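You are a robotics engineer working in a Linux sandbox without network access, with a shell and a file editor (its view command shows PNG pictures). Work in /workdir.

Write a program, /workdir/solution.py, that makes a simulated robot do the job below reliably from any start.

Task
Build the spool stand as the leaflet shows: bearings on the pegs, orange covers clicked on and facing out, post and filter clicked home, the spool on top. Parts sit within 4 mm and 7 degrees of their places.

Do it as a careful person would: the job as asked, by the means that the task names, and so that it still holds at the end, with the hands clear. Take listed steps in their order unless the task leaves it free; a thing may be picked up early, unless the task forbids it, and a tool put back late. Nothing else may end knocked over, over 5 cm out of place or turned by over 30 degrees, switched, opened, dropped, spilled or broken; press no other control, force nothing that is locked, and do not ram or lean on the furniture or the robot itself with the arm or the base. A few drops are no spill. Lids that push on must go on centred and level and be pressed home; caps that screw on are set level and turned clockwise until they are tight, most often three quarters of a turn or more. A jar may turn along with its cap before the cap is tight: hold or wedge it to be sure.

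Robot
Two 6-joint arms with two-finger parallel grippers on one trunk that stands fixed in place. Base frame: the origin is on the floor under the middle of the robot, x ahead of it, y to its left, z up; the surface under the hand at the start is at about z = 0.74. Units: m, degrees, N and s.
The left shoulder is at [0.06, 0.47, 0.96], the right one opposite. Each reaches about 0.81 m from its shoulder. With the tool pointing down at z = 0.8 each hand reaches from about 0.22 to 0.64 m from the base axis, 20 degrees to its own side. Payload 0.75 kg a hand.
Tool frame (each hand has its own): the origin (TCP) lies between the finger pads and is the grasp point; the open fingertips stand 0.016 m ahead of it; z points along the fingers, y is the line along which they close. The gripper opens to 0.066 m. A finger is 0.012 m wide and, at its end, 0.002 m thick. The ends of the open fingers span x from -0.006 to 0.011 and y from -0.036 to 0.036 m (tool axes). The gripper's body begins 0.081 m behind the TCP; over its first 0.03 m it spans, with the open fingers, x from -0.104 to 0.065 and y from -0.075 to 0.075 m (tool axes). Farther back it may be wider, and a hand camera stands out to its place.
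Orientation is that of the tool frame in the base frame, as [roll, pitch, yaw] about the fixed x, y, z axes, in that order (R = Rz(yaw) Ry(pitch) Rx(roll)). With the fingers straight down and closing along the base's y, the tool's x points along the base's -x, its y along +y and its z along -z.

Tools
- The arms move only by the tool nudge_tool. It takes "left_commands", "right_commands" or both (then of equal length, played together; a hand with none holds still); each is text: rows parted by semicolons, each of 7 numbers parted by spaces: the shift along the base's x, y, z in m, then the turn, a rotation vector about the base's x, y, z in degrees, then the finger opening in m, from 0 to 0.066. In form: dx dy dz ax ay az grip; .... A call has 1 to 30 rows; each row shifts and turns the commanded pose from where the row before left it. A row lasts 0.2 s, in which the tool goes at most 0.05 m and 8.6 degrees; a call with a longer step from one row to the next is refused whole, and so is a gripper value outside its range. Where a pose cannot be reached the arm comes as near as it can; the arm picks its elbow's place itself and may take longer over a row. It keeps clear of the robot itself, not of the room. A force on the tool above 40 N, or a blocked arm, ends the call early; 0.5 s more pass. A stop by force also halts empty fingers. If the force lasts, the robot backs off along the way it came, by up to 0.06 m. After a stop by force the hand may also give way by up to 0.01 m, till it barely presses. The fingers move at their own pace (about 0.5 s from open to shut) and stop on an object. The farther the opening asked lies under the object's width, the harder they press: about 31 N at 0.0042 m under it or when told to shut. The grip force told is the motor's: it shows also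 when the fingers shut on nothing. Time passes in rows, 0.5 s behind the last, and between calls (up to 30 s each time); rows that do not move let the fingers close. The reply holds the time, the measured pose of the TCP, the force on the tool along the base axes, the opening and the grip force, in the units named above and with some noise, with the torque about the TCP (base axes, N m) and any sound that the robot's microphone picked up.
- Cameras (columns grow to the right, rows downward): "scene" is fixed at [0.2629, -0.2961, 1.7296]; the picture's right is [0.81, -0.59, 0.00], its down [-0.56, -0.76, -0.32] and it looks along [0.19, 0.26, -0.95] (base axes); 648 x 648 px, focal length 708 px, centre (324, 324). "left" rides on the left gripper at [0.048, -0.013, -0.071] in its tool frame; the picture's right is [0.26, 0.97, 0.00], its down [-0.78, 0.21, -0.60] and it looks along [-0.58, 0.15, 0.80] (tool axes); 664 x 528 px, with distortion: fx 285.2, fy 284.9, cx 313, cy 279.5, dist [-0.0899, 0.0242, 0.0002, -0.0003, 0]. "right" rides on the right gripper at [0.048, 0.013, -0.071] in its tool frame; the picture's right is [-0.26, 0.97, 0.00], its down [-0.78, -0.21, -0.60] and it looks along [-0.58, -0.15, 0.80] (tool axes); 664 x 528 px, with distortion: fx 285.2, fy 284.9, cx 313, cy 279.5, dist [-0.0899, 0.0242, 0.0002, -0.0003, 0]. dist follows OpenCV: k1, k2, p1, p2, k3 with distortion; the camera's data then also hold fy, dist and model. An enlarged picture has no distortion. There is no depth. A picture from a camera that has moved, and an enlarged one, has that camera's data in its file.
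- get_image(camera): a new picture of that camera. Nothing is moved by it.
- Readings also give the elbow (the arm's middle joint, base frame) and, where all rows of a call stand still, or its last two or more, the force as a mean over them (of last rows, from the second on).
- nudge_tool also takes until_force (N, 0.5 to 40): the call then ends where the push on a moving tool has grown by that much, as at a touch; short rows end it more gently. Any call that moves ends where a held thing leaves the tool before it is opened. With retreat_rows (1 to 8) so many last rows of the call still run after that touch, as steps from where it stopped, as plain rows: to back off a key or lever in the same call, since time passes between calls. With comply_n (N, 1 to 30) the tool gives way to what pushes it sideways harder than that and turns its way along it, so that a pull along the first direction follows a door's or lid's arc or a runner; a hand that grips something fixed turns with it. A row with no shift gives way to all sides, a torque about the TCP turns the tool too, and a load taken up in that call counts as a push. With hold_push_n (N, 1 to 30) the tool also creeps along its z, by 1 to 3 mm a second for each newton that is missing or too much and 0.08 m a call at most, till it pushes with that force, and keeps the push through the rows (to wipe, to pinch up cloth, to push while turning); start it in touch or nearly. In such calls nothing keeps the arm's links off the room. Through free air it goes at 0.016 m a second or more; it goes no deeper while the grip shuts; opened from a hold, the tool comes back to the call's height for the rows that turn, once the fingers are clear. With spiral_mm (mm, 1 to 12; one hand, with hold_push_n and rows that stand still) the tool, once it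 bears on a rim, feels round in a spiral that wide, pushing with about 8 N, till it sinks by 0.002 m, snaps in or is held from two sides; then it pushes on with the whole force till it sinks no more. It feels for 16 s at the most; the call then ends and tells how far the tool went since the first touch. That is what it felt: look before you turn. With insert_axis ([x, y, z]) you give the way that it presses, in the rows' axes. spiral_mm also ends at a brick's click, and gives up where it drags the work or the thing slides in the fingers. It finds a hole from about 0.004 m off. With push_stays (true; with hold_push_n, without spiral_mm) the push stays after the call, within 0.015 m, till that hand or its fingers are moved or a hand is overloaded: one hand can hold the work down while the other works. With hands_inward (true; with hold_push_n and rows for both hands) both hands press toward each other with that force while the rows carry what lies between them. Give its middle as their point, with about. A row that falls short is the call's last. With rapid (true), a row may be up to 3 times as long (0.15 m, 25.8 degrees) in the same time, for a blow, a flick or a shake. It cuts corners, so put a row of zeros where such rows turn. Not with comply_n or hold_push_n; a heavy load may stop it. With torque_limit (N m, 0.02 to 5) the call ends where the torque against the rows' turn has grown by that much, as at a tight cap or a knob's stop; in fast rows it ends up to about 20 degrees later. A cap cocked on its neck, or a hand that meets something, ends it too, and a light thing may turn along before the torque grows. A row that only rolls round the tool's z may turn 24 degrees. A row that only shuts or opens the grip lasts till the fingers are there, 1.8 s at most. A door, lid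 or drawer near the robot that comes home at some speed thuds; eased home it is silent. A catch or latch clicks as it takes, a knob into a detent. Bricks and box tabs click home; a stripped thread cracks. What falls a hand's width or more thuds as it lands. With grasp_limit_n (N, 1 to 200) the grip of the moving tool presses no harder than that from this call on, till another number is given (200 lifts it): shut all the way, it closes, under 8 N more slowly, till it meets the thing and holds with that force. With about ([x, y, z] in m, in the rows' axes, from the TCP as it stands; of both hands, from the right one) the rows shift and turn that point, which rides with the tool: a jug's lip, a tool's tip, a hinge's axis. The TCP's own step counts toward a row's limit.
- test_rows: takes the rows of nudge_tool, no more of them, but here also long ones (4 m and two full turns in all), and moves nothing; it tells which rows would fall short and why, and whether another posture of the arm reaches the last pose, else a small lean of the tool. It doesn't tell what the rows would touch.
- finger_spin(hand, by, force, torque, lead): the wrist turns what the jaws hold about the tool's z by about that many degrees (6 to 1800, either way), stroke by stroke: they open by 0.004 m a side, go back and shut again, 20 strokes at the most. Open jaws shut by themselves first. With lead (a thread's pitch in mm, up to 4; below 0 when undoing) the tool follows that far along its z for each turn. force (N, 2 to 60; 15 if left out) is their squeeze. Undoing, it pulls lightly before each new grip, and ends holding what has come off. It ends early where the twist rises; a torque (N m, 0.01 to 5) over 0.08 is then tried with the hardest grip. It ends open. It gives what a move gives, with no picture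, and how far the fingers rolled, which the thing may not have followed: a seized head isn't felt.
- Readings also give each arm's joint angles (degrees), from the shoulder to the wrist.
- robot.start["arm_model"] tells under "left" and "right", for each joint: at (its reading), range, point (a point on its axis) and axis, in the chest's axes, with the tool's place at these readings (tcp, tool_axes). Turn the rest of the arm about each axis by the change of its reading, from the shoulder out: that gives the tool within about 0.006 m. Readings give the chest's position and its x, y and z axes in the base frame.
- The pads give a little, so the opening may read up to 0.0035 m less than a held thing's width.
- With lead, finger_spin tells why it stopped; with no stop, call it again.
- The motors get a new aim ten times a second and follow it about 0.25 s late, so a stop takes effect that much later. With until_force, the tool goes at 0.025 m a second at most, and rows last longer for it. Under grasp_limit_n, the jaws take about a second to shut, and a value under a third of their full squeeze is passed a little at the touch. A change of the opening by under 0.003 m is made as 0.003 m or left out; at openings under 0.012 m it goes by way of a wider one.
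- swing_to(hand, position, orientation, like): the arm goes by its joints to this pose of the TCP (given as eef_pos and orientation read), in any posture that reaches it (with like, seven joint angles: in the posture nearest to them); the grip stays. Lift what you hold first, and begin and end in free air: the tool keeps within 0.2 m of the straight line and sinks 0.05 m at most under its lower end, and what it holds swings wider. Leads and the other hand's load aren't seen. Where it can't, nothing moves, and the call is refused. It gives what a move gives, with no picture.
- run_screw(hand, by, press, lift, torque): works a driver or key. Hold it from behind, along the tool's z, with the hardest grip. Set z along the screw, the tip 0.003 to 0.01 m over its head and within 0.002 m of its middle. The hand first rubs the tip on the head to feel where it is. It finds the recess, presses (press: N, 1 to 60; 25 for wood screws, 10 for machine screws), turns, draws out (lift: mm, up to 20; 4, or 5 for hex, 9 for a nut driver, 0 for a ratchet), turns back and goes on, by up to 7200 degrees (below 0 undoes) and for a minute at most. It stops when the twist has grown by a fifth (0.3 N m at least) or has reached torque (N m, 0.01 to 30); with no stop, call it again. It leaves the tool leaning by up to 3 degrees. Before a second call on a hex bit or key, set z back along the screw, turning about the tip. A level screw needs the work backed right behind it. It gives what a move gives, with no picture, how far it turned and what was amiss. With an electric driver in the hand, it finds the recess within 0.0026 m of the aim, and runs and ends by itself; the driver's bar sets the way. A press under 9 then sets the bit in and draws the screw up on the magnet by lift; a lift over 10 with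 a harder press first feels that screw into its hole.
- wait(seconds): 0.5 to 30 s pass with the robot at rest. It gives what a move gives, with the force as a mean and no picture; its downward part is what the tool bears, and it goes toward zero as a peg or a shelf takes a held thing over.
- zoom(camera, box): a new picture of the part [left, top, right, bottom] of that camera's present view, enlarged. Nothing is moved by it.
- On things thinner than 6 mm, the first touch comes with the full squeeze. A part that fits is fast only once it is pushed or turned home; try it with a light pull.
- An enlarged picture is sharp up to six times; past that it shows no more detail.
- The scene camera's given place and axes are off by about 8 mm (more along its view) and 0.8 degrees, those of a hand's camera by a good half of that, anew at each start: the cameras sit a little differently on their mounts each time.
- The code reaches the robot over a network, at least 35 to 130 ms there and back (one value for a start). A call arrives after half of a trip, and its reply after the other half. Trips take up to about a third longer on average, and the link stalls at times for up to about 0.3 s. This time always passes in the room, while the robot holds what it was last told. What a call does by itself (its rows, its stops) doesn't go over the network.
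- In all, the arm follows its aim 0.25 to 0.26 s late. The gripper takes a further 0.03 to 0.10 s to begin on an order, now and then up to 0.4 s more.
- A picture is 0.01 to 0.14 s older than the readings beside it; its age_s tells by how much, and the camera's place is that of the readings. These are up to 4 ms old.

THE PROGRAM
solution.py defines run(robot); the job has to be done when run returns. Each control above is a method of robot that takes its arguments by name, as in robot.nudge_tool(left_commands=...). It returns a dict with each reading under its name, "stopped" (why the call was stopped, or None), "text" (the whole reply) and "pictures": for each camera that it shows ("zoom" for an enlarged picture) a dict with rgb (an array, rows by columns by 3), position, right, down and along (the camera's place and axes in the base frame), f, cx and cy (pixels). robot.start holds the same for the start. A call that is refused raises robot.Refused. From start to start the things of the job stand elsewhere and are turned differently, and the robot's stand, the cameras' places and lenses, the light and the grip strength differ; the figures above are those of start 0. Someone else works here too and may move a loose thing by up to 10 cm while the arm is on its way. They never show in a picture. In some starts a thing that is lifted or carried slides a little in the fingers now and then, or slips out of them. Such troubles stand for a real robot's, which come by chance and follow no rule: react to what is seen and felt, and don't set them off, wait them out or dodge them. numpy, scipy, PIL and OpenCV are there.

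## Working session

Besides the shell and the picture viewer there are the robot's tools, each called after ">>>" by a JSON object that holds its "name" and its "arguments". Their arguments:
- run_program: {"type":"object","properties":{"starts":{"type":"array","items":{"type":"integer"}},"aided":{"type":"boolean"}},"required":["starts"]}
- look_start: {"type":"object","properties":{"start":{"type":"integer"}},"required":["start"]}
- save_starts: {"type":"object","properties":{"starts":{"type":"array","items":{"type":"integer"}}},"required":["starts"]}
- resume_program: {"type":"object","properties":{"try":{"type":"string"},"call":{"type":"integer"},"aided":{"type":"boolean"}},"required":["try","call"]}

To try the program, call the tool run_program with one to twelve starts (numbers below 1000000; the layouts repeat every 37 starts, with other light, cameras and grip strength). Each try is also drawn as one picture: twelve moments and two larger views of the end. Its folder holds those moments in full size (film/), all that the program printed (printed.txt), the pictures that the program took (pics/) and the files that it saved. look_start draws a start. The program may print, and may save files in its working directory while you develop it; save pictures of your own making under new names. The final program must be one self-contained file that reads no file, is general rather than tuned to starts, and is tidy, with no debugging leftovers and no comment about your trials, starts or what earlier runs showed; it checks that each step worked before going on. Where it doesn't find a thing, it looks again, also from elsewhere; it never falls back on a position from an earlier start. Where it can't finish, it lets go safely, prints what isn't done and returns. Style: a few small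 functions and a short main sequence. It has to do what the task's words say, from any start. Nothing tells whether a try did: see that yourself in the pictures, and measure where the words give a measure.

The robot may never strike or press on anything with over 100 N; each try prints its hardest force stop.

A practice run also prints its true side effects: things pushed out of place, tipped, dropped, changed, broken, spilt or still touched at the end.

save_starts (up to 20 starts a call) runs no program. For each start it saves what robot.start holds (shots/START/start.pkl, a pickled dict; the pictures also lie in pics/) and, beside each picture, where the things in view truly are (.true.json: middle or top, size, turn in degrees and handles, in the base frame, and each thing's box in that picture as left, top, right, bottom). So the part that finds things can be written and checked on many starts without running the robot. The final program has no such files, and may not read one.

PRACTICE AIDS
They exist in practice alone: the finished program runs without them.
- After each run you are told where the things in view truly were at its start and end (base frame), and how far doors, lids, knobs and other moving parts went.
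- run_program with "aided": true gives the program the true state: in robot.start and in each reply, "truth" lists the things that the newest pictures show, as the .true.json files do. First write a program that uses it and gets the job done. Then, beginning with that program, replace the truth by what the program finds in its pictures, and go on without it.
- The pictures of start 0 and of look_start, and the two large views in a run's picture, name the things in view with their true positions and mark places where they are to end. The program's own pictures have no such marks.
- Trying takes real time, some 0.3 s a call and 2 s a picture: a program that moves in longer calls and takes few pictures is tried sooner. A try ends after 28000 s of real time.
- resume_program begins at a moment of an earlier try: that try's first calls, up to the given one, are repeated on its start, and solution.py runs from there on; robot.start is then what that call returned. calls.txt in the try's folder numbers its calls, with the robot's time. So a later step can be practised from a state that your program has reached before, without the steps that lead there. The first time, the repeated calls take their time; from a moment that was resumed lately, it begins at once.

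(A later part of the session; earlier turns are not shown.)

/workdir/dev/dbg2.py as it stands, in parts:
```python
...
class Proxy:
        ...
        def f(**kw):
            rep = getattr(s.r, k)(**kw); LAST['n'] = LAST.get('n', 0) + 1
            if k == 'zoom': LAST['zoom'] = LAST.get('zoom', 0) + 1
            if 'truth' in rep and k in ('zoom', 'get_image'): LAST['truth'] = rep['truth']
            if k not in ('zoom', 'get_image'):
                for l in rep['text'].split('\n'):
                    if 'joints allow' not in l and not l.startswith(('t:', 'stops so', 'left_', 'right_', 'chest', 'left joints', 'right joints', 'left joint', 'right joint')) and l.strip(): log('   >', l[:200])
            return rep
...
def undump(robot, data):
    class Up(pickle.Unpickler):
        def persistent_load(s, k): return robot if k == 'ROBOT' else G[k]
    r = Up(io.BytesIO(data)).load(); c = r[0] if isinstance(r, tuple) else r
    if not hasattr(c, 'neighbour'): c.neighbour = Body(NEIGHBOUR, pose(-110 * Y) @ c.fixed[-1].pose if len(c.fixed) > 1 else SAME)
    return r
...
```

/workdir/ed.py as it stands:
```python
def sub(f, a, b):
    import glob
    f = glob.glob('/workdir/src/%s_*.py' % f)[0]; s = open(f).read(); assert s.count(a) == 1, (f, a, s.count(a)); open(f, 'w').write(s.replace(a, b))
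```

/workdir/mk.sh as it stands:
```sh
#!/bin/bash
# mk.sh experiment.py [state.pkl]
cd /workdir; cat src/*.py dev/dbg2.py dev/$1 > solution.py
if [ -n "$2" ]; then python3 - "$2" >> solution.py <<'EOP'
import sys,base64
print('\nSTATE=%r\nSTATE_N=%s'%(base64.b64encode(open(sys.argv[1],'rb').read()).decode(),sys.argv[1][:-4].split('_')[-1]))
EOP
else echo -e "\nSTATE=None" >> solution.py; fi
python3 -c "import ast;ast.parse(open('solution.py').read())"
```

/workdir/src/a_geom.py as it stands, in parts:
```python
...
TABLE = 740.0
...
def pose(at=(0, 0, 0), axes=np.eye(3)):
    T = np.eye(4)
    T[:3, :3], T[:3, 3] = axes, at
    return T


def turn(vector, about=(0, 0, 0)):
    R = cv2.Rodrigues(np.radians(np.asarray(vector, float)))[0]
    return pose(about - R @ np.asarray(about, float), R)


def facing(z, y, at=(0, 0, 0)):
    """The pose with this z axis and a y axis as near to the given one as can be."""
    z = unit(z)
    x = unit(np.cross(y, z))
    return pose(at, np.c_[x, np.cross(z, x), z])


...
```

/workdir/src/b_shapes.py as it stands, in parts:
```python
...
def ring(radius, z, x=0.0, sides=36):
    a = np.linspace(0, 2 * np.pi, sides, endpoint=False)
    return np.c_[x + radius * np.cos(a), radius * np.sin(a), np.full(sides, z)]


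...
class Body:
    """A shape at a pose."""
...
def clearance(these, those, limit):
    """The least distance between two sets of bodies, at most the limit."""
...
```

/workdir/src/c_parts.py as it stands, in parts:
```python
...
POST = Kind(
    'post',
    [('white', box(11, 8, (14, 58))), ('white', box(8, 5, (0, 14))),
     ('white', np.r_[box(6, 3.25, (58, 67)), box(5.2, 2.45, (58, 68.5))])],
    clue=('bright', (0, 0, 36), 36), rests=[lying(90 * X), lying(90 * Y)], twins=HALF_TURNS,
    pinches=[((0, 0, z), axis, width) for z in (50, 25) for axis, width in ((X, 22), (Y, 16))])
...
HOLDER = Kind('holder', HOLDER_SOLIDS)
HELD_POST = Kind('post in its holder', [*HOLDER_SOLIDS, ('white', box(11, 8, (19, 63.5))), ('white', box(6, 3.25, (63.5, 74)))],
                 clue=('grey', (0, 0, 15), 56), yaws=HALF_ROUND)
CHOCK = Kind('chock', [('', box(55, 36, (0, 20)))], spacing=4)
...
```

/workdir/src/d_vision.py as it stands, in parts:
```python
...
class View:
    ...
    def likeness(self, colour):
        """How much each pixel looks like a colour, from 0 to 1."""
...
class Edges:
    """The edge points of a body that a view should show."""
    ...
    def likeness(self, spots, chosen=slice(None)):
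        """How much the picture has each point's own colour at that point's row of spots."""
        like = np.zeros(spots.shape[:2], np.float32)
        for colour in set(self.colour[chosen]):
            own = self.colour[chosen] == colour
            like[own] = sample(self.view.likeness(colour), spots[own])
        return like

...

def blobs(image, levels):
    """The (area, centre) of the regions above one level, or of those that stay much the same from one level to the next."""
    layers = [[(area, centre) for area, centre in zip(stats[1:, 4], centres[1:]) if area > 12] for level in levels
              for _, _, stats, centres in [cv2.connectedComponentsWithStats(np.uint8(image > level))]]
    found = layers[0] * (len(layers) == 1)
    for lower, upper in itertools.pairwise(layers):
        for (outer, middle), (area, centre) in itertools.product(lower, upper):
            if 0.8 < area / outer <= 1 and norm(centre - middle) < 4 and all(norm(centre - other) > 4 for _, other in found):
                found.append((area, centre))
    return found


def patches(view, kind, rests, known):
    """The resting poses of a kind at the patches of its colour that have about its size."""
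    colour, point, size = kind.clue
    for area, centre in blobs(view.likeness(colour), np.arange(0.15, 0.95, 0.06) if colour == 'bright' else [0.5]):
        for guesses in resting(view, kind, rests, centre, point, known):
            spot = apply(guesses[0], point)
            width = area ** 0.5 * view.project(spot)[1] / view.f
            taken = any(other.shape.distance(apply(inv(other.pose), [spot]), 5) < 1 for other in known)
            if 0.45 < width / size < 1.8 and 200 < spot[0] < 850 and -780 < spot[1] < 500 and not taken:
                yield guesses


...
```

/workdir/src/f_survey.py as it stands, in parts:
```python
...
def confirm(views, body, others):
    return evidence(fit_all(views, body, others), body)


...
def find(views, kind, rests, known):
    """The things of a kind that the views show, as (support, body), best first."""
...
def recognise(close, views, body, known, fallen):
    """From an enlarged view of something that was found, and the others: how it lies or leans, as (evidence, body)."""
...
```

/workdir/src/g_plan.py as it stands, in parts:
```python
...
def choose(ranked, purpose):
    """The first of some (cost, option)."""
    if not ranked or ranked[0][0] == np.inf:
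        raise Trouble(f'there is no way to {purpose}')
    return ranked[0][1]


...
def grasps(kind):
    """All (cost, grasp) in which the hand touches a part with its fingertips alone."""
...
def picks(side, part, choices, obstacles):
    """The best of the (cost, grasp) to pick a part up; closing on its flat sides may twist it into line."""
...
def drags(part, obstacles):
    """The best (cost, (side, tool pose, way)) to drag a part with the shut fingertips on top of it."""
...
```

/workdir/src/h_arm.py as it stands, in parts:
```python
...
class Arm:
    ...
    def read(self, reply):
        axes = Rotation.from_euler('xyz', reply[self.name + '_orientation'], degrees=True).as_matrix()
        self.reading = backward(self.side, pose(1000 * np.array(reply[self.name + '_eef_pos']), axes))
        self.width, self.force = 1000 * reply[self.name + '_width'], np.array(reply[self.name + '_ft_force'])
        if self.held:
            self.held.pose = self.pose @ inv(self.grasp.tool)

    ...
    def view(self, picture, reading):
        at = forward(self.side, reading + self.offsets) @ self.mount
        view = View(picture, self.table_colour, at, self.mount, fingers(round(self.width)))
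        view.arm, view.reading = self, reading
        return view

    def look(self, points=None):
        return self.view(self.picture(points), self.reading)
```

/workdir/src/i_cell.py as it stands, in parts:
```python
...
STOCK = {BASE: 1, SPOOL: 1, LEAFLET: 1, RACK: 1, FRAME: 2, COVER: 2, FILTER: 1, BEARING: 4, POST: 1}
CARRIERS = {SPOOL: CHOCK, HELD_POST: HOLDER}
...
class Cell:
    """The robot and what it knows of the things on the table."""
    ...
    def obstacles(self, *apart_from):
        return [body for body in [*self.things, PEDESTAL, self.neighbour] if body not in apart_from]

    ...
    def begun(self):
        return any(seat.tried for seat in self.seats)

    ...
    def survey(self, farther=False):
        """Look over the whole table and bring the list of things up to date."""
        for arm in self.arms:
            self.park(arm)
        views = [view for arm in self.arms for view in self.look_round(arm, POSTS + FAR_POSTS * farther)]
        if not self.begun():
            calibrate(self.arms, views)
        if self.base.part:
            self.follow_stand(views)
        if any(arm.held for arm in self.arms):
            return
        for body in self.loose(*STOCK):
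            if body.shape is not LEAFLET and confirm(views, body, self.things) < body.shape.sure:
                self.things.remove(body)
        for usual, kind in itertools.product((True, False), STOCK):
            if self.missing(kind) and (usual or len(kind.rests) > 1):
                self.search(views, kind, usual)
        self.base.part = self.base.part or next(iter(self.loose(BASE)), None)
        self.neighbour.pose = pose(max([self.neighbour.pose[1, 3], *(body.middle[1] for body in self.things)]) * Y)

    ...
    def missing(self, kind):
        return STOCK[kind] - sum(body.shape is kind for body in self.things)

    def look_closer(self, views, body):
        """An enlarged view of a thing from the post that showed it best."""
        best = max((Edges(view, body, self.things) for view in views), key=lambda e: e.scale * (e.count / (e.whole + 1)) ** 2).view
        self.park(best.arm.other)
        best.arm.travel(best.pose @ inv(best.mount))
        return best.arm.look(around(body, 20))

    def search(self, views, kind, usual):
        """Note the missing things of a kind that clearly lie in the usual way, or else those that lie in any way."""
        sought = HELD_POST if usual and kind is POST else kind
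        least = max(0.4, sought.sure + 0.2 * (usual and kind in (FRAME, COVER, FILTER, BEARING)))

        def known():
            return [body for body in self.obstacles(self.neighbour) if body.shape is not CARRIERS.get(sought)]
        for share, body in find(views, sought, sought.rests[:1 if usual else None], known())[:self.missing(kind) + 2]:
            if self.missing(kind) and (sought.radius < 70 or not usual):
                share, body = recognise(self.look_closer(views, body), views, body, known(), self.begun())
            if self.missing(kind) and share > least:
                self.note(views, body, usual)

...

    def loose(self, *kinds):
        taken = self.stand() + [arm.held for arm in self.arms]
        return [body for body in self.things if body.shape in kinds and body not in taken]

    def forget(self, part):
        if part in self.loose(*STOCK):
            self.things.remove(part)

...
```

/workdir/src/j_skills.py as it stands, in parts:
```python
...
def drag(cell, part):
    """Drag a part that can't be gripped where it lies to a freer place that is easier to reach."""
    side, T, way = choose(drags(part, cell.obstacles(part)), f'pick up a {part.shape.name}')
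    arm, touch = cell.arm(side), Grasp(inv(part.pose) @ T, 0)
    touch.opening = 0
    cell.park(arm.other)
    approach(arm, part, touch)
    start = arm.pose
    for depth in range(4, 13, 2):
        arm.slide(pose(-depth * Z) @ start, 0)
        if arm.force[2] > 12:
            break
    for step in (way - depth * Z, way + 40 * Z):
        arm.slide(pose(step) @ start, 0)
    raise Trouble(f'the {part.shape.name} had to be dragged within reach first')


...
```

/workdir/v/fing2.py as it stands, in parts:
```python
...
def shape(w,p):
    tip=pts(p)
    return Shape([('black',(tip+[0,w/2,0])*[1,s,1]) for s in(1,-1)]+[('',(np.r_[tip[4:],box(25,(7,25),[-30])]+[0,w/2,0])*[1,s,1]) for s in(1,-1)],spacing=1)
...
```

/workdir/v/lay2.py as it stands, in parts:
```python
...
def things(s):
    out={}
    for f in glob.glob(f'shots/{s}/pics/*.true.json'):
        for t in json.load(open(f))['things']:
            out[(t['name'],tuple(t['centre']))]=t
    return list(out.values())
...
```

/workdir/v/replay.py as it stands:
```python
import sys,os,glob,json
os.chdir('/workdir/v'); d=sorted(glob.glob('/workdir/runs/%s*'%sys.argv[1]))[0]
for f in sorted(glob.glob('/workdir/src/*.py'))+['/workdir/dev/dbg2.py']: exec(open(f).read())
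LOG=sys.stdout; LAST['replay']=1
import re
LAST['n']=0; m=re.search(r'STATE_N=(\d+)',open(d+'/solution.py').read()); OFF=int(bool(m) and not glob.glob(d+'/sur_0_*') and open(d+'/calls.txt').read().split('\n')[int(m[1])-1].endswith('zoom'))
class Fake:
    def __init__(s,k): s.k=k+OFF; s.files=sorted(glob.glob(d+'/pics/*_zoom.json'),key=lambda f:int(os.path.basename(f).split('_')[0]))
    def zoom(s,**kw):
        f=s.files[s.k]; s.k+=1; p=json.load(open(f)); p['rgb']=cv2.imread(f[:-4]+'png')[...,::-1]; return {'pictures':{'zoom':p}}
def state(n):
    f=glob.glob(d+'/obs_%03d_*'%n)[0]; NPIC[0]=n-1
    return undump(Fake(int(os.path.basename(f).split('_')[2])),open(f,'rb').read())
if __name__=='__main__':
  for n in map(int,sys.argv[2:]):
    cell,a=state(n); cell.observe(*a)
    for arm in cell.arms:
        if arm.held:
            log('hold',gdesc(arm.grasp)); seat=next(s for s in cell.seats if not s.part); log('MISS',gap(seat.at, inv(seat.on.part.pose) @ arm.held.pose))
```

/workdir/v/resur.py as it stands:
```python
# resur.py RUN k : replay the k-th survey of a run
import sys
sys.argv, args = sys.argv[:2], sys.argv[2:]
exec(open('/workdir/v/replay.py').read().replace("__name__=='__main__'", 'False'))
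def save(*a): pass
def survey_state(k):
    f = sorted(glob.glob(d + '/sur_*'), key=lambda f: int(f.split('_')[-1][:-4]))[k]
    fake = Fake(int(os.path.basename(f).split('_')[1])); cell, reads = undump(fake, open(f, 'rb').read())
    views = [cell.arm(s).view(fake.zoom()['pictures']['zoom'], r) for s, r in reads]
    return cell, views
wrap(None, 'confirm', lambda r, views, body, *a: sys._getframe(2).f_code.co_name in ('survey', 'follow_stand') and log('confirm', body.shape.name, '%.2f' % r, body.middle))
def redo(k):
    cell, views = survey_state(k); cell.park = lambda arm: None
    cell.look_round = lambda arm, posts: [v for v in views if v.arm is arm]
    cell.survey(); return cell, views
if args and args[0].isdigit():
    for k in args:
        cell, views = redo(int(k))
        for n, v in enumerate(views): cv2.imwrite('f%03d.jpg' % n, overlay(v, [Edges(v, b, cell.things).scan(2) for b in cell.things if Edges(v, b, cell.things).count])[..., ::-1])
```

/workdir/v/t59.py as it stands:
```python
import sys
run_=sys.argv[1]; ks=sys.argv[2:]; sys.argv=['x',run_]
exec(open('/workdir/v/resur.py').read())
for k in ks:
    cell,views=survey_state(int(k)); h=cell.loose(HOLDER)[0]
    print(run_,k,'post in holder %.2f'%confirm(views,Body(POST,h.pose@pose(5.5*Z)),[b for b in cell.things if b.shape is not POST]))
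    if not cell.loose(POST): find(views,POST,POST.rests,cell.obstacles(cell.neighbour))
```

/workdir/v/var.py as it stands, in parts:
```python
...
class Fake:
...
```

```bash
cd /workdir && cat > _e.py <<'EOF'
from ed import sub
s=open('src/d_vision.py').read()
a,b=s.index('def blobs('),s.index('def patches(')
sub('d', s[a:b], '''def blobs(view, colour):
    """The (area, centre) of a colour's regions; a bright one is any that stands out sharply from what is round it."""
    if colour != 'bright':
        _, _, stats, centres = cv2.connectedComponentsWithStats(np.uint8(view.likeness(colour) > 0.5))
        return [(area, centre) for area, centre in zip(stats[1:, 4], centres[1:]) if area > 12]
    finder = cv2.MSER_create(delta=7, max_variation=0.3)
    finder.setPass2Only(True)
    regions, _ = finder.detectRegions(np.uint8(255 * view.likeness(colour)))
    return {tuple(region.mean(0) // 6): (len(region), region.mean(0)) for region in regions}.values()


''')
sub('d', "blobs(view.likeness(colour), np.arange(0.15, 0.95, 0.06) if colour == 'bright' else [0.5])", "blobs(view, colour)")
s=open('src/i_cell.py').read()
a,b=s.index('    def search('),s.index('    def loose(')
sub('i', s[a:b], '''    def known(self, *unsure):
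        return [body for body in self.obstacles(self.neighbour) if body.shape not in unsure]

    def search(self, views, kind):
        """Note the missing things of a kind that clearly lie in the usual way; small ones get a closer look."""
        sought = HELD_POST if kind is POST else kind
        carrier, small = CARRIERS.get(sought), sought.radius < 70
        for share, body in find(views, sought, sought.rests[:1], self.known(carrier))[:self.missing(kind) + 2]:
            if self.missing(kind) and small:
                share, body = recognise(self.look_closer(views, body), views, body, self.known(carrier), self.begun())
            if self.missing(kind) and share > sought.sure + 0.2 * (small and not carrier):
                self.note(views, body, carrier)

    def note(self, views, body, carrier):
        """Add a thing and its carrier to the list; the post's holder may be empty."""
        if carrier:
            at = body.pose if carrier is HOLDER else facing(Z, body.pose[:3, 2], [*body.pose[:2, 3], TABLE])
            self.things = [thing for thing in self.things if thing.shape is not carrier] + [Body(carrier, at)]
        if carrier is HOLDER:
            body = Body(POST, body.pose @ pose(5.5 * Z))
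        if carrier is not HOLDER or confirm(views, copy.copy(body), self.things) > POST.sure:
            self.things.append(body)

    def search_fallen(self, views, kind):
        """Note the likeliest sighting of a missing part, however it lies."""
        known = self.known(CHOCK)
        found = [recognise(self.look_closer(views, body), views, body, known, True) for _, body in find(views, kind, kind.rests, known)[:3]]
        share, body = max(found, key=lambda f: f[0], default=(0, None))
        if share > 0.4:
            self.things.append(body)

''')
sub('i', '''        for usual, kind in itertools.product((True, False), STOCK):
            if self.missing(kind) and (usual or len(kind.rests) > 1):
                self.search(views, kind, usual)
''', '''        for kind in filter(self.missing, STOCK):
            self.search(views, kind)
        for kind in filter(self.missing, (kind for kind in STOCK if len(kind.rests) > 1)):
            self.search_fallen(views, kind)
''')
EOF
python3 _e.py; export OMP_NUM_THREADS=1 OPENBLAS_NUM_THREADS=1; (python3 v/t59.py 053_start149 9 10 11 & python3 v/t59.py 053_start151 1 2 6; wait) | cut -c1-200 | grep find;  python3 -c "import cv2; print(cv2.__version__)"
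```

```text
   0    24   find post 2 0.55[ 385. -399.  751.] 0.37[ 344. -265.  766.] 0.36[ 235. -702.  751.] 0.25[763. 194. 751.] 0.25[ 350. -353.  766.] 0.24[820. 489. 751.]
   0    40   find post 2 0.57[599. -40. 751.] 0.37[666. 371. 748.] 0.33[529. 371. 748.] 0.33[211. -19. 751.] 0.28[572. 370. 748.] 0.27[ 514. -620.  748.]
   0    45   find post 2 0.55[ 386. -400.  748.] 0.41[ 754. -422.  748.] 0.27[814. 487. 751.] 0.25[721. 245. 748.] 0.24[ 372. -245.  763.] 0.24[272. 455. 751.]
   0    70   find post 2 0.54[ 385. -399.  751.] 0.48[819. 480. 751.] 0.33[ 383. -415.  748.] 0.28[ 362. -246.  763.] 0.27[ 237. -706.  751.] 0.24[272. 444. 751.]
   0    82   find post 2 0.57[598. -40. 751.] 0.35[663. 371. 748.] 0.32[529. 371. 748.] 0.29[571. 370. 748.] 0.28[490. 372. 748.] 0.28[198. 260. 748.]
   0   124   find post 2 0.57[598. -41. 751.] 0.40[665. 370. 748.] 0.33[565. 371. 748.] 0.31[490. 370. 748.] 0.30[212. -10. 751.] 0.26[ 196. -306.  748.]
4.12.0
```

```bash
cd /workdir && cat > _e.py <<'EOF'
from ed import sub
sub('i', '''        carrier, small = CARRIERS.get(sought), sought.radius < 70
''', '''        carrier, least = CARRIERS.get(sought), max(0.4, sought.sure + 0.2 * (self.begun() and len(sought.rests) > 1))
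''')
sub('i', 'and small:', 'and sought.radius < 70:')
sub('i', 'share > sought.sure + 0.2 * (small and not carrier):', 'share > least:')
EOF
python3 _e.py; cat > v/t60.py <<'EOF'
import sys
run_=sys.argv[1]; ks=sys.argv[2:]; sys.argv=['x',run_]
exec(open('/workdir/v/resur.py').read())
def look_closer(self, views, body): return max((Edges(view, body, self.things) for view in views), key=lambda e: e.scale * (e.count / (e.whole + 1)) ** 2).view
Cell.look_closer=look_closer
for k in ks: redo(int(k))
EOF
export OMP_NUM_THREADS=1 OPENBLAS_NUM_THREADS=1; (python3 v/t60.py 053_start149 9 > /tmp/1.txt 2>&1 & python3 v/t60.py 051_start131 4 > /tmp/2.txt 2>&1; python3 v/t60.py 051_start129 4 >> /tmp/2.txt 2>&1; wait); cat /tmp/1.txt /tmp/2.txt | grep -v "confirm\|  fit\|SURVEY" | sed 's/  */ /g' | cut -c1-150
```

```text
 0 18 find post in its holder 1 0.49[ 324. -263. 777.] 0.23[ 225. -632. 777.] 0.20[ 650. -634. 777.] 0.18[488. -80. 792.] 0.18[ 531. -634. 777.] 0.16[
 0 24 recognise post in its holder [ 324. -263. 777.] -> 0.53 [ 324. -263. 777.] up [-0. -0. 1.] x [0.1 1. ]
 0 28 recognise post in its holder [ 225. -632. 777.] -> 0.30 [ 224. -633. 777.] up [-0. -0. 1.] x [-0. 1.]
 0 36 recognise post in its holder [ 650. -634. 777.] -> 0.22 [ 653. -634. 777.] up [-0. -0. 1.] x [0. 1.]
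 0 78 find post 2 0.57[598. -40. 751.] 0.37[666. 371. 748.] 0.33[529. 371. 748.] 0.33[211. -19. 751.] 0.28[572. 370. 748.] 0.27[ 514. -620. 748.]
 0 86 recognise post [598. -40. 751.] -> 0.77 [594. -42. 757.] up [-1. -0. -0.2] x [ 0.1 -0.2]
 0 94 recognise post [666. 371. 748.] -> 0.45 [667. 366. 748.] up [ 0. 1. -0.] x [0. 1.]
 0 101 recognise post [529. 371. 748.] -> 0.26 [529. 365. 748.] up [ 0. 1. -0.] x [-0. 1.]
 0 6 find spool 1 0.19[ 416. -307. 817.] 0.13[ 401. -290. 832.]
 0 13 find spool 3 0.34[ 437. -357. 763.] 0.20[ 421. -311. 810.] 0.17[ 453. -354. 763.] 0.13[ 416. -369. 810.] 0.13[ 401. -290. 832.]
 0 23 recognise spool [ 437. -357. 763.] -> 0.23 [ 419. -361. 762.] up [ 0. -0. 1.] x [-0.2 -1. ]
 0 31 recognise spool [ 421. -311. 810.] -> 0.24 [ 383. -346. 817.] up [0. 1. 0.] x [-0.1 -1. ]
 0 41 recognise spool [ 453. -354. 763.] -> 0.23 [ 420. -361. 762.] up [ 0. -0. 1.] x [ 0.4 -0.9]
```

```bash
cd /workdir && cat > _e.py <<'EOF'
from ed import sub
sub('i', 'if share > 0.4:', 'if share > kind.sure + 0.12:')
sub('f', '''    tilted = [Body(kind, turn(tilt, e.body.middle) @ e.body.pose) for e in seen[:3 * fallen] for tilt in [0 * X, *ring(20, 0, sides=4)]]
''', '''    tilted = [Body(kind, turn(tilt, guess.middle) @ guess.pose)
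              for guess in [body, *(e.body for e in seen[:3])] for tilt in [0 * X, *ring(20, 0, sides=4)] if fallen]
''')
EOF
python3 _e.py; export OMP_NUM_THREADS=1 OPENBLAS_NUM_THREADS=1; ls runs/051_start129 | grep sur_ | sort -t_ -k3 -n | tr '\n' ' '; (python3 v/t60.py 051_start131 4 > /tmp/1.txt 2>&1 & python3 v/t60.py 051_start129 -1 -2 > /tmp/2.txt 2>&1; wait); cat /tmp/1.txt /tmp/2.txt | grep -v "confirm\|  fit\|SURVEY" | sed 's/  */ /g' | cut -c1-150
```

```text
sur_0_24.pkl sur_62_197.pkl sur_176_504.pkl sur_280_815.pkl sur_302_862.pkl sur_315_907.pkl sur_328_958.pkl sur_341_1006.pkl sur_354_1051.pkl sur_367_1101.pkl sur_380_1143.pkl sur_393_1187.pkl  0 5 find spool 1 0.19[ 416. -307. 817.] 0.13[ 401. -290. 832.]
 0 12 find spool 3 0.34[ 437. -357. 763.] 0.20[ 421. -311. 810.] 0.17[ 453. -354. 763.] 0.13[ 416. -369. 810.] 0.13[ 401. -290. 832.]
 0 23 recognise spool [ 437. -357. 763.] -> 0.68 [ 432. -354. 777.] up [0. 0.2 1. ] x [-0.2 -1. ]
 0 35 recognise spool [ 421. -311. 810.] -> 0.24 [ 383. -346. 817.] up [0. 1. 0.] x [-0.1 -1. ]
 0 47 recognise spool [ 453. -354. 763.] -> 0.64 [ 433. -353. 776.] up [-0.1 -0.1 1. ] x [-0.4 0.9]
```

```bash
cd /workdir && cat > _e.py <<'EOF'
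from ed import sub
sub('j', '''    side, T, way = choose(drags(part, cell.obstacles(part)), f'pick up a {part.shape.name}')
''', '''    if not (best := drags(part, cell.obstacles(part))):
        cell.forget(part)
    side, T, way = choose(best, f'pick up a {part.shape.name}')
''')
EOF
python3 _e.py; cat > v/t61.py <<'EOF'
import sys
run_=sys.argv[1]; f=sys.argv[2]; kn=sys.argv[3]; sys.argv=['x',run_]; F_=f
exec(open('/workdir/v/resur.py').read())
cell=undump(Fake(0),open(d+'/'+F_,'rb').read()); kind=G[kn]
for part in cell.loose(kind):
    print(part.middle, part.pose[2,:3], [(lambda p: p and round(p[0][0],1))(picks(s,part,grasps(kind),cell.obstacles(part))) for s in (1,-1)], [(c,s,T[:3,2],w) for c,(s,T,w) in drags(part,cell.obstacles(part))])
    print([(b.shape.name, round(clearance([part],[b],60))) for b in cell.things if b is not part and clearance([part],[b],60)<60])
EOF
export OMP_NUM_THREADS=1 OPENBLAS_NUM_THREADS=1; (python3 v/t60.py 051_start129 3 > /tmp/1.txt 2>&1 & python3 v/t61.py 051_start133 state_survey_760.pkl BEARING > /tmp/2.txt 2>&1; wait); cat /tmp/1.txt /tmp/2.txt | grep -v "confirm\|  fit\|SURVEY" | sed 's/  */ /g' | cut -c1-190
```

```text
 0 13 find cover 1 0.44[618. 267. 744.] 0.27[416. 60. 745.] 0.25[844. 267. 744.] 0.21[606. 460. 745.] 0.20[806. 267. 744.] 0.17[414. 77. 745.]
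 0 25 recognise cover [618. 267. 744.] -> 0.55 [618. 268. 744.] up [ 0. 0. -1.] x [ 1. -0.]
 0 35 recognise cover [416. 60. 745.] -> 0.89 [410. 67. 754.] up [-0. 1. -0.] x [1. 0.3]
[646.3 -35.1 743.5] [-0. 0. 1.] [[], []] [(np.float64(22.022088854777596), 1, array([ 0.6, 0.4, -0.7]), array([-30.3, 17.5, 0. ]))]
[('leaflet', 15)]
```

```bash
cd /workdir && ./mk.sh m16.py; rm -rf old/src_i4; cp -r src old/src_i4
```

```text
(no output)
```

>>> {"name": "run_program", "arguments": {"starts": [153,155,157,159,161,163,165], "aided": true}}

```text
start 153: the program ran to its end; ended at 2098 s after 1131 calls; force stops 0; side effects: none; picture: runs/054_start153/film.png
truly, at the start (base frame, m): stand base middle [0.446, -0.138, 0.756], turned -82.0 degrees; roller frame middle [0.379, 0.032, 0.75], turned 50.0 degrees; ball bearing middle [0.525, 0.211, 0.755], turned -87.0 degrees; ball bearing middle [0.527, 0.159, 0.755], turned -87.0 degrees; roller frame middle [0.505, 0.332, 0.75], turned -69.0 degrees; ball bearing middle [0.53, 0.107, 0.755], turned -87.0 degrees; ball bearing middle [0.533, 0.055, 0.755], turned -87.0 degrees; small spool middle [0.46, -0.284, 0.817], turned -10.0 degrees; frame cover middle [0.285, -0.007, 0.744], turned 86.0 degrees; frame cover middle [0.304, 0.187, 0.744], turned -23.0 degrees; guide post middle [0.313, -0.287, 0.78], turned -87.0 degrees; dust filter middle [0.373, -0.431, 0.751], turned 101.0 degrees; post holder middle [0.313, -0.287, 0.749], turned -87.0 degrees; spool chock middle [0.46, -0.284, 0.75], turned -100.0 degrees; bearing rack middle [0.529, 0.133, 0.748], turned -87.0 degrees
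truly, at the end (base frame, m): stand base middle [0.446, -0.138, 0.756], turned -82.0 degrees; roller frame middle [0.379, 0.032, 0.75], turned 50.0 degrees; ball bearing middle [0.555, -0.416, 0.751], turned 135.0 degrees; ball bearing middle [0.526, 0.16, 0.755], turned -86.0 degrees; roller frame middle [0.467, 0.009, 0.764], turned 45.0 degrees; ball bearing middle [0.529, 0.108, 0.755], turned -86.0 degrees; ball bearing middle [0.532, 0.056, 0.755], turned -86.0 degrees; small spool middle [0.337, 0.085, 0.81], turned 45.0 degrees; frame cover middle [0.286, -0.007, 0.744], turned 85.0 degrees; frame cover middle [0.465, -0.416, 0.754], turned -90.0 degrees; guide post middle [0.313, -0.287, 0.78], turned -87.0 degrees; dust filter middle [0.346, -0.418, 0.757], turned -179.0 degrees; bearing rack middle [0.527, 0.134, 0.748], turned -86.0 degrees; red tape gun middle [0.414, 0.549, 0.769], turned 10.0 degrees; post holder middle [0.313, -0.287, 0.749], turned -87.0 degrees; spool chock middle [0.446, -0.31, 0.75], turned -86.0 degrees
truly, parts that move: brown carton right top flap turns from 90 (shut) to 0 (open) degrees: -0 at the start, -0 to -0 on the way, -0 at the end; brown carton right bottom flap turns from 90 (shut) to 0 (open) degrees: -0 at the start, -0 to -0 on the way, -0 at the end
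Trying again: the frame has slipped in the left hand.
Trying again: the frame has slipped in the right hand.
Trying again: the frame had to be dragged within reach first.
Trying again: the filter has slipped in the right hand.
Trying again: the filter has slipped in the right hand.
Trying again: the cover has slipped in the left hand.
Trying again: the cover has slipped in the right hand.
Trying again: the bearing has slipped in the left hand.
Trying again: the bearing has slipped in the right hand.
Trying again: the spool has slipped in the right hand.

start 155: the program ran to its end; ended at 2587 s after 1238 calls; force stops 0; side effects: none; picture: runs/054_start155/film.png
truly, at the start (base frame, m): stand base middle [0.349, -0.263, 0.756], turned 8.0 degrees; roller frame middle [0.392, -0.044, 0.75], turned -87.0 degrees; ball bearing middle [0.466, 0.035, 0.755], turned -85.0 degrees; ball bearing middle [0.471, -0.017, 0.755], turned -85.0 degrees; roller frame middle [0.406, 0.135, 0.75], turned -30.0 degrees; ball bearing middle [0.475, -0.069, 0.755], turned -85.0 degrees; ball bearing middle [0.48, -0.121, 0.755], turned -85.0 degrees; small spool middle [0.431, -0.471, 0.817], turned -6.0 degrees; frame cover middle [0.509, -0.277, 0.744], turned -104.0 degrees; frame cover middle [0.282, -0.059, 0.744], turned 120.0 degrees; guide post middle [0.3, -0.445, 0.78], turned -76.0 degrees; dust filter middle [0.55, -0.49, 0.751], turned -27.0 degrees; bearing rack middle [0.473, -0.043, 0.748], turned -85.0 degrees; post holder middle [0.3, -0.445, 0.749], turned -76.0 degrees; spool chock middle [0.431, -0.471, 0.75], turned -96.0 degrees
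truly, at the end (base frame, m): stand base middle [0.349, -0.263, 0.756], turned 8.0 degrees; roller frame middle [0.392, -0.044, 0.75], turned -87.0 degrees; ball bearing middle [0.466, 0.034, 0.755], turned -86.0 degrees; ball bearing middle [0.47, -0.018, 0.755], turned -86.0 degrees; roller frame middle [0.406, 0.135, 0.75], turned -30.0 degrees; ball bearing middle [0.474, -0.069, 0.755], turned -86.0 degrees; ball bearing middle [0.493, -0.204, 0.751], turned -134.0 degrees; small spool middle [0.558, -0.384, 0.81], turned -179.0 degrees; frame cover middle [0.52, -0.272, 0.744], turned -90.0 degrees; frame cover middle [0.343, 0.063, 0.754], turned -89.0 degrees; guide post middle [0.548, -0.054, 0.748], turned 90.0 degrees; dust filter middle [0.343, -0.119, 0.757], turned -89.0 degrees; spool chock middle [0.432, -0.493, 0.75], turned -88.0 degrees; leaflet middle [0.76, -0.262, 0.873], turned -72.0 degrees; post holder middle [0.302, -0.445, 0.749], turned -76.0 degrees; red tape gun middle [0.414, 0.399, 0.769], turned 10.0 degrees
truly, parts that move: brown carton back wall turns from 90 (shut) to 0 (open) degrees: 178 at the start, 178 to 178 on the way, 178 at the end; brown carton right wall turns from 90 (shut) to 0 (open) degrees: 2 at the start, 2 to 2 on the way, 2 at the end; brown carton right bottom flap turns from 90 (shut) to 0 (open) degrees: -0 at the start, -0 to -0 on the way, -0 at the end; brown carton back top flap turns from 90 (shut) to 0 (open) degrees: 0 at the start, 0 to 0 on the way, 0 at the end; brown carton right top flap turns from 90 (shut) to 0 (open) degrees: -0 at the start, -0 to -0 on the way, -0 at the end; brown carton back bottom flap turns from 90 (shut) to 0 (open) degrees: 0 at the start, 0 to 0 on the way, 0 at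 the end
Trying again: the cover has slipped in the left hand.
Trying again: the cover has slipped in the right hand.
Trying again: the filter has slipped in the right hand.
Trying again: the filter has to be taken in another way.
Trying again: the filter is not where it was.
Trying again: the filter has slipped in the right hand.
Trying again: the post has slipped in the right hand.
Trying again: the post has slipped in the right hand.
Trying again: the bearing has slipped in the right hand.
Trying again: the bearing has slipped in the right hand.
Trying again: the spool has slipped in the right hand.

start 157: the program ran to its end; ended at 3360 s after 1518 calls; force stops 0; side effects: none; picture: runs/054_start157/film.png
truly, at the start (base frame, m): stand base middle [0.473, -0.193, 0.756], turned -121.0 degrees; roller frame middle [0.655, 0.148, 0.75], turned 94.0 degrees; ball bearing middle [0.498, 0.134, 0.755], turned -89.0 degrees; ball bearing middle [0.498, 0.082, 0.755], turned -89.0 degrees; roller frame middle [0.384, 0.046, 0.75], turned 12.0 degrees; ball bearing middle [0.499, 0.03, 0.755], turned -89.0 degrees; ball bearing middle [0.5, -0.022, 0.755], turned -89.0 degrees; small spool middle [0.515, -0.355, 0.817], turned 1.0 degrees; frame cover middle [0.314, -0.087, 0.744], turned -80.0 degrees; frame cover middle [0.412, 0.277, 0.744], turned 11.0 degrees; guide post middle [0.268, -0.203, 0.78], turned -83.0 degrees; dust filter middle [0.309, -0.44, 0.751], turned 102.0 degrees; post holder middle [0.268, -0.203, 0.749], turned -83.0 degrees; bearing rack middle [0.499, 0.056, 0.748], turned -89.0 degrees; spool chock middle [0.515, -0.355, 0.75], turned -90.0 degrees; red tape gun middle [0.414, 0.499, 0.769], turned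 10.0 degrees
truly, at the end (base frame, m): stand base middle [0.473, -0.193, 0.756], turned -121.0 degrees; roller frame middle [0.655, 0.148, 0.75], turned 94.0 degrees; ball bearing middle [0.258, 0.034, 0.751], turned 1.0 degrees; ball bearing middle [0.498, 0.082, 0.755], turned -89.0 degrees; roller frame middle [0.38, 0.13, 0.75], turned 11.0 degrees; ball bearing middle [0.499, 0.03, 0.755], turned -89.0 degrees; ball bearing middle [0.5, -0.022, 0.755], turned -89.0 degrees; small spool middle [0.345, -0.325, 0.81], turned -179.0 degrees; frame cover middle [0.34, 0.033, 0.754], turned -179.0 degrees; frame cover middle [0.412, 0.277, 0.744], turned 11.0 degrees; guide post middle [0.408, 0.09, 0.748], turned -92.0 degrees; dust filter middle [0.35, -0.069, 0.752], turned -58.0 degrees; post holder middle [0.268, -0.203, 0.749], turned -83.0 degrees; spool chock middle [0.515, -0.355, 0.75], turned -90.0 degrees; red tape gun middle [0.414, 0.499, 0.769], turned 10.0 degrees; leaflet middle [0.737, -0.224, 0.873], turned -92.0 degrees
truly, parts that move: brown carton right bottom flap turns from 90 (shut) to 0 (open) degrees: -0 at the start, -0 to -0 on the way, -0 at the end; brown carton right top flap turns from 90 (shut) to 0 (open) degrees: -0 at the start, -0 to -0 on the way, -0 at the end; brown carton right wall turns from 90 (shut) to 0 (open) degrees: 2 at the start, 2 to 2 on the way, 2 at the end; brown carton back top flap turns from 90 (shut) to 0 (open) degrees: 0 at the start, 0 to 0 on the way, 0 at the end; brown carton back bottom flap turns from 90 (shut) to 0 (open) degrees: 0 at the start, 0 to 0 on the way, 0 at the end
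Trying again: the filter has slipped in the right hand.
Trying again: a filter is not in sight.
Trying again: a filter is not in sight.
Trying again: the filter has slipped in the right hand.
Trying again: the bearing has slipped in the left hand.
Trying again: there is no way to pick up a bearing.
Trying again: a bearing is not in sight.
Trying again: there is no way to pick up a bearing.
Trying again: there is no way to pick up a bearing.
Trying again: the bearing has slipped in the right hand.
Trying again: the post has slipped in the right hand.
Trying again: the post has slipped in the right hand.
Trying again: the cover has slipped in the left hand.
Trying again: the cover has slipped in the right hand.
Trying again: the spool has slipped in the right hand.
Trying again: the spool had to be dragged within reach first.

start 159: the program ran to its end; ended at 2205 s after 1147 calls; force stops 1, the hardest at 54 N; side effects: none; picture: runs/054_start159/film.png
truly, at the start (base frame, m): stand base middle [0.383, -0.115, 0.756], turned 89.0 degrees; roller frame middle [0.536, 0.338, 0.75], turned 112.0 degrees; ball bearing middle [0.49, 0.225, 0.755], turned -90.0 degrees; ball bearing middle [0.49, 0.173, 0.755], turned -90.0 degrees; roller frame middle [0.552, 0.086, 0.75], turned 94.0 degrees; ball bearing middle [0.49, 0.121, 0.755], turned -90.0 degrees; ball bearing middle [0.49, 0.069, 0.755], turned -90.0 degrees; small spool middle [0.47, -0.326, 0.817], turned -1.0 degrees; frame cover middle [0.392, 0.089, 0.744], turned 51.0 degrees; frame cover middle [0.302, 0.197, 0.744], turned 150.0 degrees; guide post middle [0.301, -0.276, 0.78], turned -96.0 degrees; dust filter middle [0.399, -0.254, 0.751], turned -16.0 degrees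; bearing rack middle [0.49, 0.147, 0.748], turned -90.0 degrees; post holder middle [0.301, -0.276, 0.749], turned -96.0 degrees; spool chock middle [0.47, -0.326, 0.75], turned -91.0 degrees; red tape gun middle [0.414, 0.549, 0.769], turned 10.0 degrees
truly, at the end (base frame, m): 
truly, parts that move: brown carton right top flap turns from 90 (shut) to 0 (open) degrees: -0 at the start, -0 to -0 on the way, -0 at the end; brown carton right bottom flap turns from 90 (shut) to 0 (open) degrees: -0 at the start, -0 to -0 on the way, -0 at the end
Trying again: the filter has slipped in the right hand.
Trying again: the right arm fell short: stopped in row 5 (right hand): the force on the tool passed its limit at 54 N (the readings are from after the stop); the commanded pose is now the measured one.
Trying again: the filter had to be dragged within reach first.
Trying again: there is no way to pick up a filter.
Trying again: there is no way to pick up a filter.
Trying again: there is no way to pick up a filter.
Trying again: there is no way to pick up a filter.
Trying again: the bearing has slipped in the left hand.
Trying again: the bearing has slipped in the right hand.
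Trying again: the cover has slipped in the left hand.
Trying again: the cover has slipped in the right hand.
Trying again: the frame has slipped in the left hand.
Trying again: the frame has slipped in the right hand.
Trying again: the spool has slipped in the right hand.

start 161: the program ran to its end; ended at 2989 s after 1434 calls; force stops 1, the hardest at 40 N; side effects: none; picture: runs/054_start161/film.png
truly, at the start (base frame, m): stand base middle [0.419, -0.113, 0.756], turned 3.0 degrees; roller frame middle [0.593, -0.109, 0.75], turned 171.0 degrees; ball bearing middle [0.553, 0.228, 0.755], turned -69.0 degrees; ball bearing middle [0.572, 0.179, 0.755], turned -69.0 degrees; roller frame middle [0.441, 0.356, 0.75], turned 176.0 degrees; ball bearing middle [0.59, 0.131, 0.755], turned -69.0 degrees; ball bearing middle [0.609, 0.082, 0.755], turned -69.0 degrees; small spool middle [0.44, -0.345, 0.817], turned -9.0 degrees; frame cover middle [0.378, 0.026, 0.744], turned -177.0 degrees; frame cover middle [0.435, 0.215, 0.744], turned 94.0 degrees; guide post middle [0.279, -0.243, 0.78], turned -72.0 degrees; dust filter middle [0.282, -0.335, 0.751], turned 57.0 degrees; post holder middle [0.279, -0.243, 0.749], turned -72.0 degrees; bearing rack middle [0.581, 0.155, 0.748], turned -69.0 degrees; spool chock middle [0.44, -0.345, 0.75], turned -99.0 degrees; red tape gun middle [0.414, 0.549, 0.769], turned 10.0 degrees
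truly, at the end (base frame, m): stand base middle [0.417, -0.115, 0.756], turned 2.0 degrees; roller frame middle [0.593, -0.109, 0.75], turned 171.0 degrees; ball bearing middle [0.552, -0.211, 0.743], turned 172.0 degrees; ball bearing middle [0.572, 0.179, 0.755], turned -69.0 degrees; roller frame middle [0.441, 0.356, 0.75], turned 176.0 degrees; ball bearing middle [0.59, 0.131, 0.755], turned -69.0 degrees; ball bearing middle [0.609, 0.082, 0.755], turned -69.0 degrees; small spool middle [0.321, 0.195, 0.81], turned -134.0 degrees; frame cover middle [0.377, 0.053, 0.744], turned -177.0 degrees; frame cover middle [0.343, 0.122, 0.754], turned 44.0 degrees; guide post middle [0.439, 0.112, 0.748], turned 35.0 degrees; dust filter middle [0.554, -0.209, 0.764], turned -90.0 degrees; bearing rack middle [0.581, 0.155, 0.748], turned -69.0 degrees; post holder middle [0.275, -0.245, 0.749], turned -67.0 degrees; spool chock middle [0.44, -0.345, 0.75], turned -99.0 degrees; red tape gun middle [0.414, 0.549, 0.769], turned 10.0 degrees
truly, parts that move: brown carton right top flap turns from 90 (shut) to 0 (open) degrees: -0 at the start, -0 to -0 on the way, -0 at the end; brown carton right wall turns from 90 (shut) to 0 (open) degrees: 2 at the start, 2 to 2 on the way, 2 at the end; brown carton right bottom flap turns from 90 (shut) to 0 (open) degrees: -0 at the start, -0 to -0 on the way, -0 at the end
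Trying again: the cover is not where it was.
Trying again: the cover has slipped in the left hand.
Trying again: the cover has slipped in the right hand.
Trying again: the bearing has slipped in the left hand.
Trying again: the bearing has slipped in the right hand.
Trying again: the bearing had to be dragged within reach first.
Trying again: the bearing is not where it was.
Trying again: the filter has slipped in the right hand.
Trying again: the right arm fell short: stopped in row 10 (right hand): the force on the tool passed its limit at 40 N (the readings are from after the stop); the commanded pose is now the measured one.
Trying again: the filter had to be dragged within reach first.
Trying again: the filter had to be dragged within reach first.
Trying again: the filter had to be dragged within reach first.
Trying again: the filter has slipped in the right hand.
Trying again: the post has slipped in the right hand.
Trying again: the post has slipped in the right hand.
Trying again: the spool has slipped in the right hand.

start 163: the program ran to its end; ended at 2808 s after 1443 calls; force stops 0; side effects: none; picture: runs/054_start163/film.png
truly, at the start (base frame, m): stand base middle [0.527, -0.205, 0.756], turned 94.0 degrees; roller frame middle [0.414, -0.019, 0.75], turned -133.0 degrees; ball bearing middle [0.602, 0.13, 0.755], turned -120.0 degrees; ball bearing middle [0.576, 0.085, 0.755], turned -120.0 degrees; roller frame middle [0.376, 0.163, 0.75], turned 127.0 degrees; ball bearing middle [0.549, 0.04, 0.755], turned -120.0 degrees; ball bearing middle [0.523, -0.005, 0.755], turned -120.0 degrees; small spool middle [0.454, -0.432, 0.817], turned 25.0 degrees; frame cover middle [0.335, -0.157, 0.744], turned -142.0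 degrees; frame cover middle [0.499, 0.264, 0.744], turned 55.0 degrees; guide post middle [0.296, -0.291, 0.78], turned -97.0 degrees; dust filter middle [0.363, -0.531, 0.751], turned -27.0 degrees; post holder middle [0.296, -0.291, 0.749], turned -97.0 degrees; bearing rack middle [0.563, 0.062, 0.748], turned -120.0 degrees
truly, at the end (base frame, m): stand base middle [0.527, -0.204, 0.756], turned 94.0 degrees; roller frame middle [0.414, -0.022, 0.75], turned -134.0 degrees; ball bearing middle [0.992, 0.598, 0.75], turned 108.0 degrees; ball bearing middle [0.381, 0.151, 0.743], turned -117.0 degrees; roller frame middle [0.341, 0.07, 0.746], turned -145.0 degrees; ball bearing middle [0.526, -0.121, 0.743], turned 15.0 degrees; ball bearing middle [0.49, -0.008, 0.755], turned -105.0 degrees; small spool middle [0.378, -0.257, 0.81], turned 91.0 degrees; frame cover middle [0.35, -0.148, 0.754], turned -135.0 degrees; frame cover middle [0.499, 0.264, 0.744], turned 55.0 degrees; guide post middle [0.296, -0.291, 0.78], turned -97.0 degrees; dust filter middle [0.361, 0.04, 0.754], turned -81.0 degrees; post holder middle [0.296, -0.291, 0.749], turned -97.0 degrees; spool chock middle [0.454, -0.45, 0.75], turned -79.0 degrees; red tape gun middle [0.464, 0.499, 0.769], turned 10.0 degrees; bearing rack middle [0.51, 0.067, 0.748], turned -106.0 degrees
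truly, parts that move: brown carton right bottom flap turns from 90 (shut) to 0 (open) degrees: -0 at the start, -0 to -0 on the way, -0 at the end; brown carton right wall turns from 90 (shut) to 0 (open) degrees: 2 at the start, 2 to 2 on the way, 2 at the end; brown carton right top flap turns from 90 (shut) to 0 (open) degrees: -0 at the start, -0 to -0 on the way, -0 at the end; brown carton back bottom flap turns from 90 (shut) to 0 (open) degrees: 0 at the start, 0 to 0 on the way, 0 at the end
Trying again: the frame has slipped in the left hand.
Trying again: the frame has slipped in the right hand.
Trying again: the bearing has slipped in the left hand.
Trying again: there is no way to pick up a bearing.
Trying again: the bearing had to be dragged within reach first.
Trying again: the bearing has slipped in the right hand.
Trying again: the filter has slipped in the right hand.
Trying again: the filter had to be dragged within reach first.
Trying again: the filter had to be dragged within reach first.
Trying again: the filter had to be dragged within reach first.
Trying again: the filter had to be dragged within reach first.
Trying again: the filter has to be taken in another way.
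Trying again: the filter has slipped in the right hand.
Trying again: the cover has slipped in the right hand.
Trying again: the cover is not where it was.
Trying again: the cover has slipped in the right hand.
Trying again: the spool has slipped in the right hand.

start 165: the program ran to its end; ended at 2564 s after 1346 calls; force stops 0; side effects: none; picture: runs/054_start165/film.png
truly, at the start (base frame, m): stand base middle [0.481, -0.293, 0.756], turned 166.0 degrees; roller frame middle [0.398, -0.087, 0.75], turned -86.0 degrees; ball bearing middle [0.537, 0.103, 0.755], turned -94.0 degrees; ball bearing middle [0.533, 0.051, 0.755], turned -94.0 degrees; roller frame middle [0.304, -0.191, 0.75], turned -89.0 degrees; ball bearing middle [0.53, -0.001, 0.755], turned -94.0 degrees; ball bearing middle [0.526, -0.053, 0.755], turned -94.0 degrees; small spool middle [0.459, -0.482, 0.817], turned 28.0 degrees; frame cover middle [0.435, 0.052, 0.744], turned -9.0 degrees; frame cover middle [0.268, 0.104, 0.744], turned -109.0 degrees; guide post middle [0.335, -0.464, 0.78], turned -71.0 degrees; dust filter middle [0.307, -0.637, 0.751], turned 147.0 degrees; post holder middle [0.335, -0.464, 0.749], turned -71.0 degrees; bearing rack middle [0.531, 0.025, 0.748], turned -94.0 degrees; spool chock middle [0.459, -0.482, 0.75], turned -62.0 degrees
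truly, at the end (base frame, m): stand base middle [0.532, -0.274, 0.756], turned 166.0 degrees; roller frame middle [0.397, -0.088, 0.75], turned -86.0 degrees; ball bearing middle [0.635, -0.197, 0.751], turned 161.0 degrees; ball bearing middle [0.542, 0.051, 0.755], turned -94.0 degrees; roller frame middle [0.314, -0.176, 0.75], turned 85.0 degrees; ball bearing middle [0.539, 0.0, 0.755], turned -98.0 degrees; ball bearing middle [0.342, -0.124, 0.743], turned -12.0 degrees; small spool middle [0.34, -0.329, 0.81], turned 45.0 degrees; frame cover middle [0.434, 0.052, 0.744], turned -9.0 degrees; frame cover middle [0.339, -0.245, 0.754], turned 44.0 degrees; guide post middle [0.335, -0.464, 0.78], turned -71.0 degrees; dust filter middle [0.347, -0.031, 0.757], turned -132.0 degrees; post holder middle [0.335, -0.464, 0.749], turned -71.0 degrees; spool chock middle [0.459, -0.482, 0.75], turned -62.0 degrees; red tape gun middle [0.414, 0.399, 0.769], turned 10.0 degrees; brown carton right bottom flap middle [0.288, 0.605, 0.744], turned to -0.0 degrees (shut 90.0, open 0.0)
truly, parts that move: brown carton right bottom flap turns from 90 (shut) to 0 (open) degrees: -0 at the start, -0 to -0 on the way, -0 at the end; brown carton right wall turns from 90 (shut) to 0 (open) degrees: 2 at the start, 2 to 2 on the way, 2 at the end; brown carton back bottom flap turns from 90 (shut) to 0 (open) degrees: 0 at the start, 0 to 0 on the way, 0 at the end; brown carton right top flap turns from 90 (shut) to 0 (open) degrees: -0 at the start, -0 to -0 on the way, -0 at the end; brown carton back top flap turns from 90 (shut) to 0 (open) degrees: 0 at the start, 0 to 0 on the way, 0 at the end; brown carton back wall turns from 90 (shut) to 0 (open) degrees: 178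 at the start, 178 to 178 on the way, 178 at the end
Trying again: the filter has slipped in the right hand.
Trying again: the filter had to be dragged within reach first.
Trying again: the filter had to be dragged within reach first.
Trying again: the filter had to be dragged within reach first.
Trying again: the filter has slipped in the right hand.
Trying again: the frame has slipped in the left hand.
Trying again: the frame has slipped in the right hand.
Trying again: the cover has slipped in the left hand.
Trying again: the cover has slipped in the right hand.
Trying again: the bearing has slipped in the left hand.
Trying again: the bearing had to be dragged within reach first.
Trying again: the bearing is not where it was.
Trying again: the bearing has slipped in the right hand.
Trying again: the bearing had to be dragged within reach first.
Trying again: the spool has slipped in the right hand.
```

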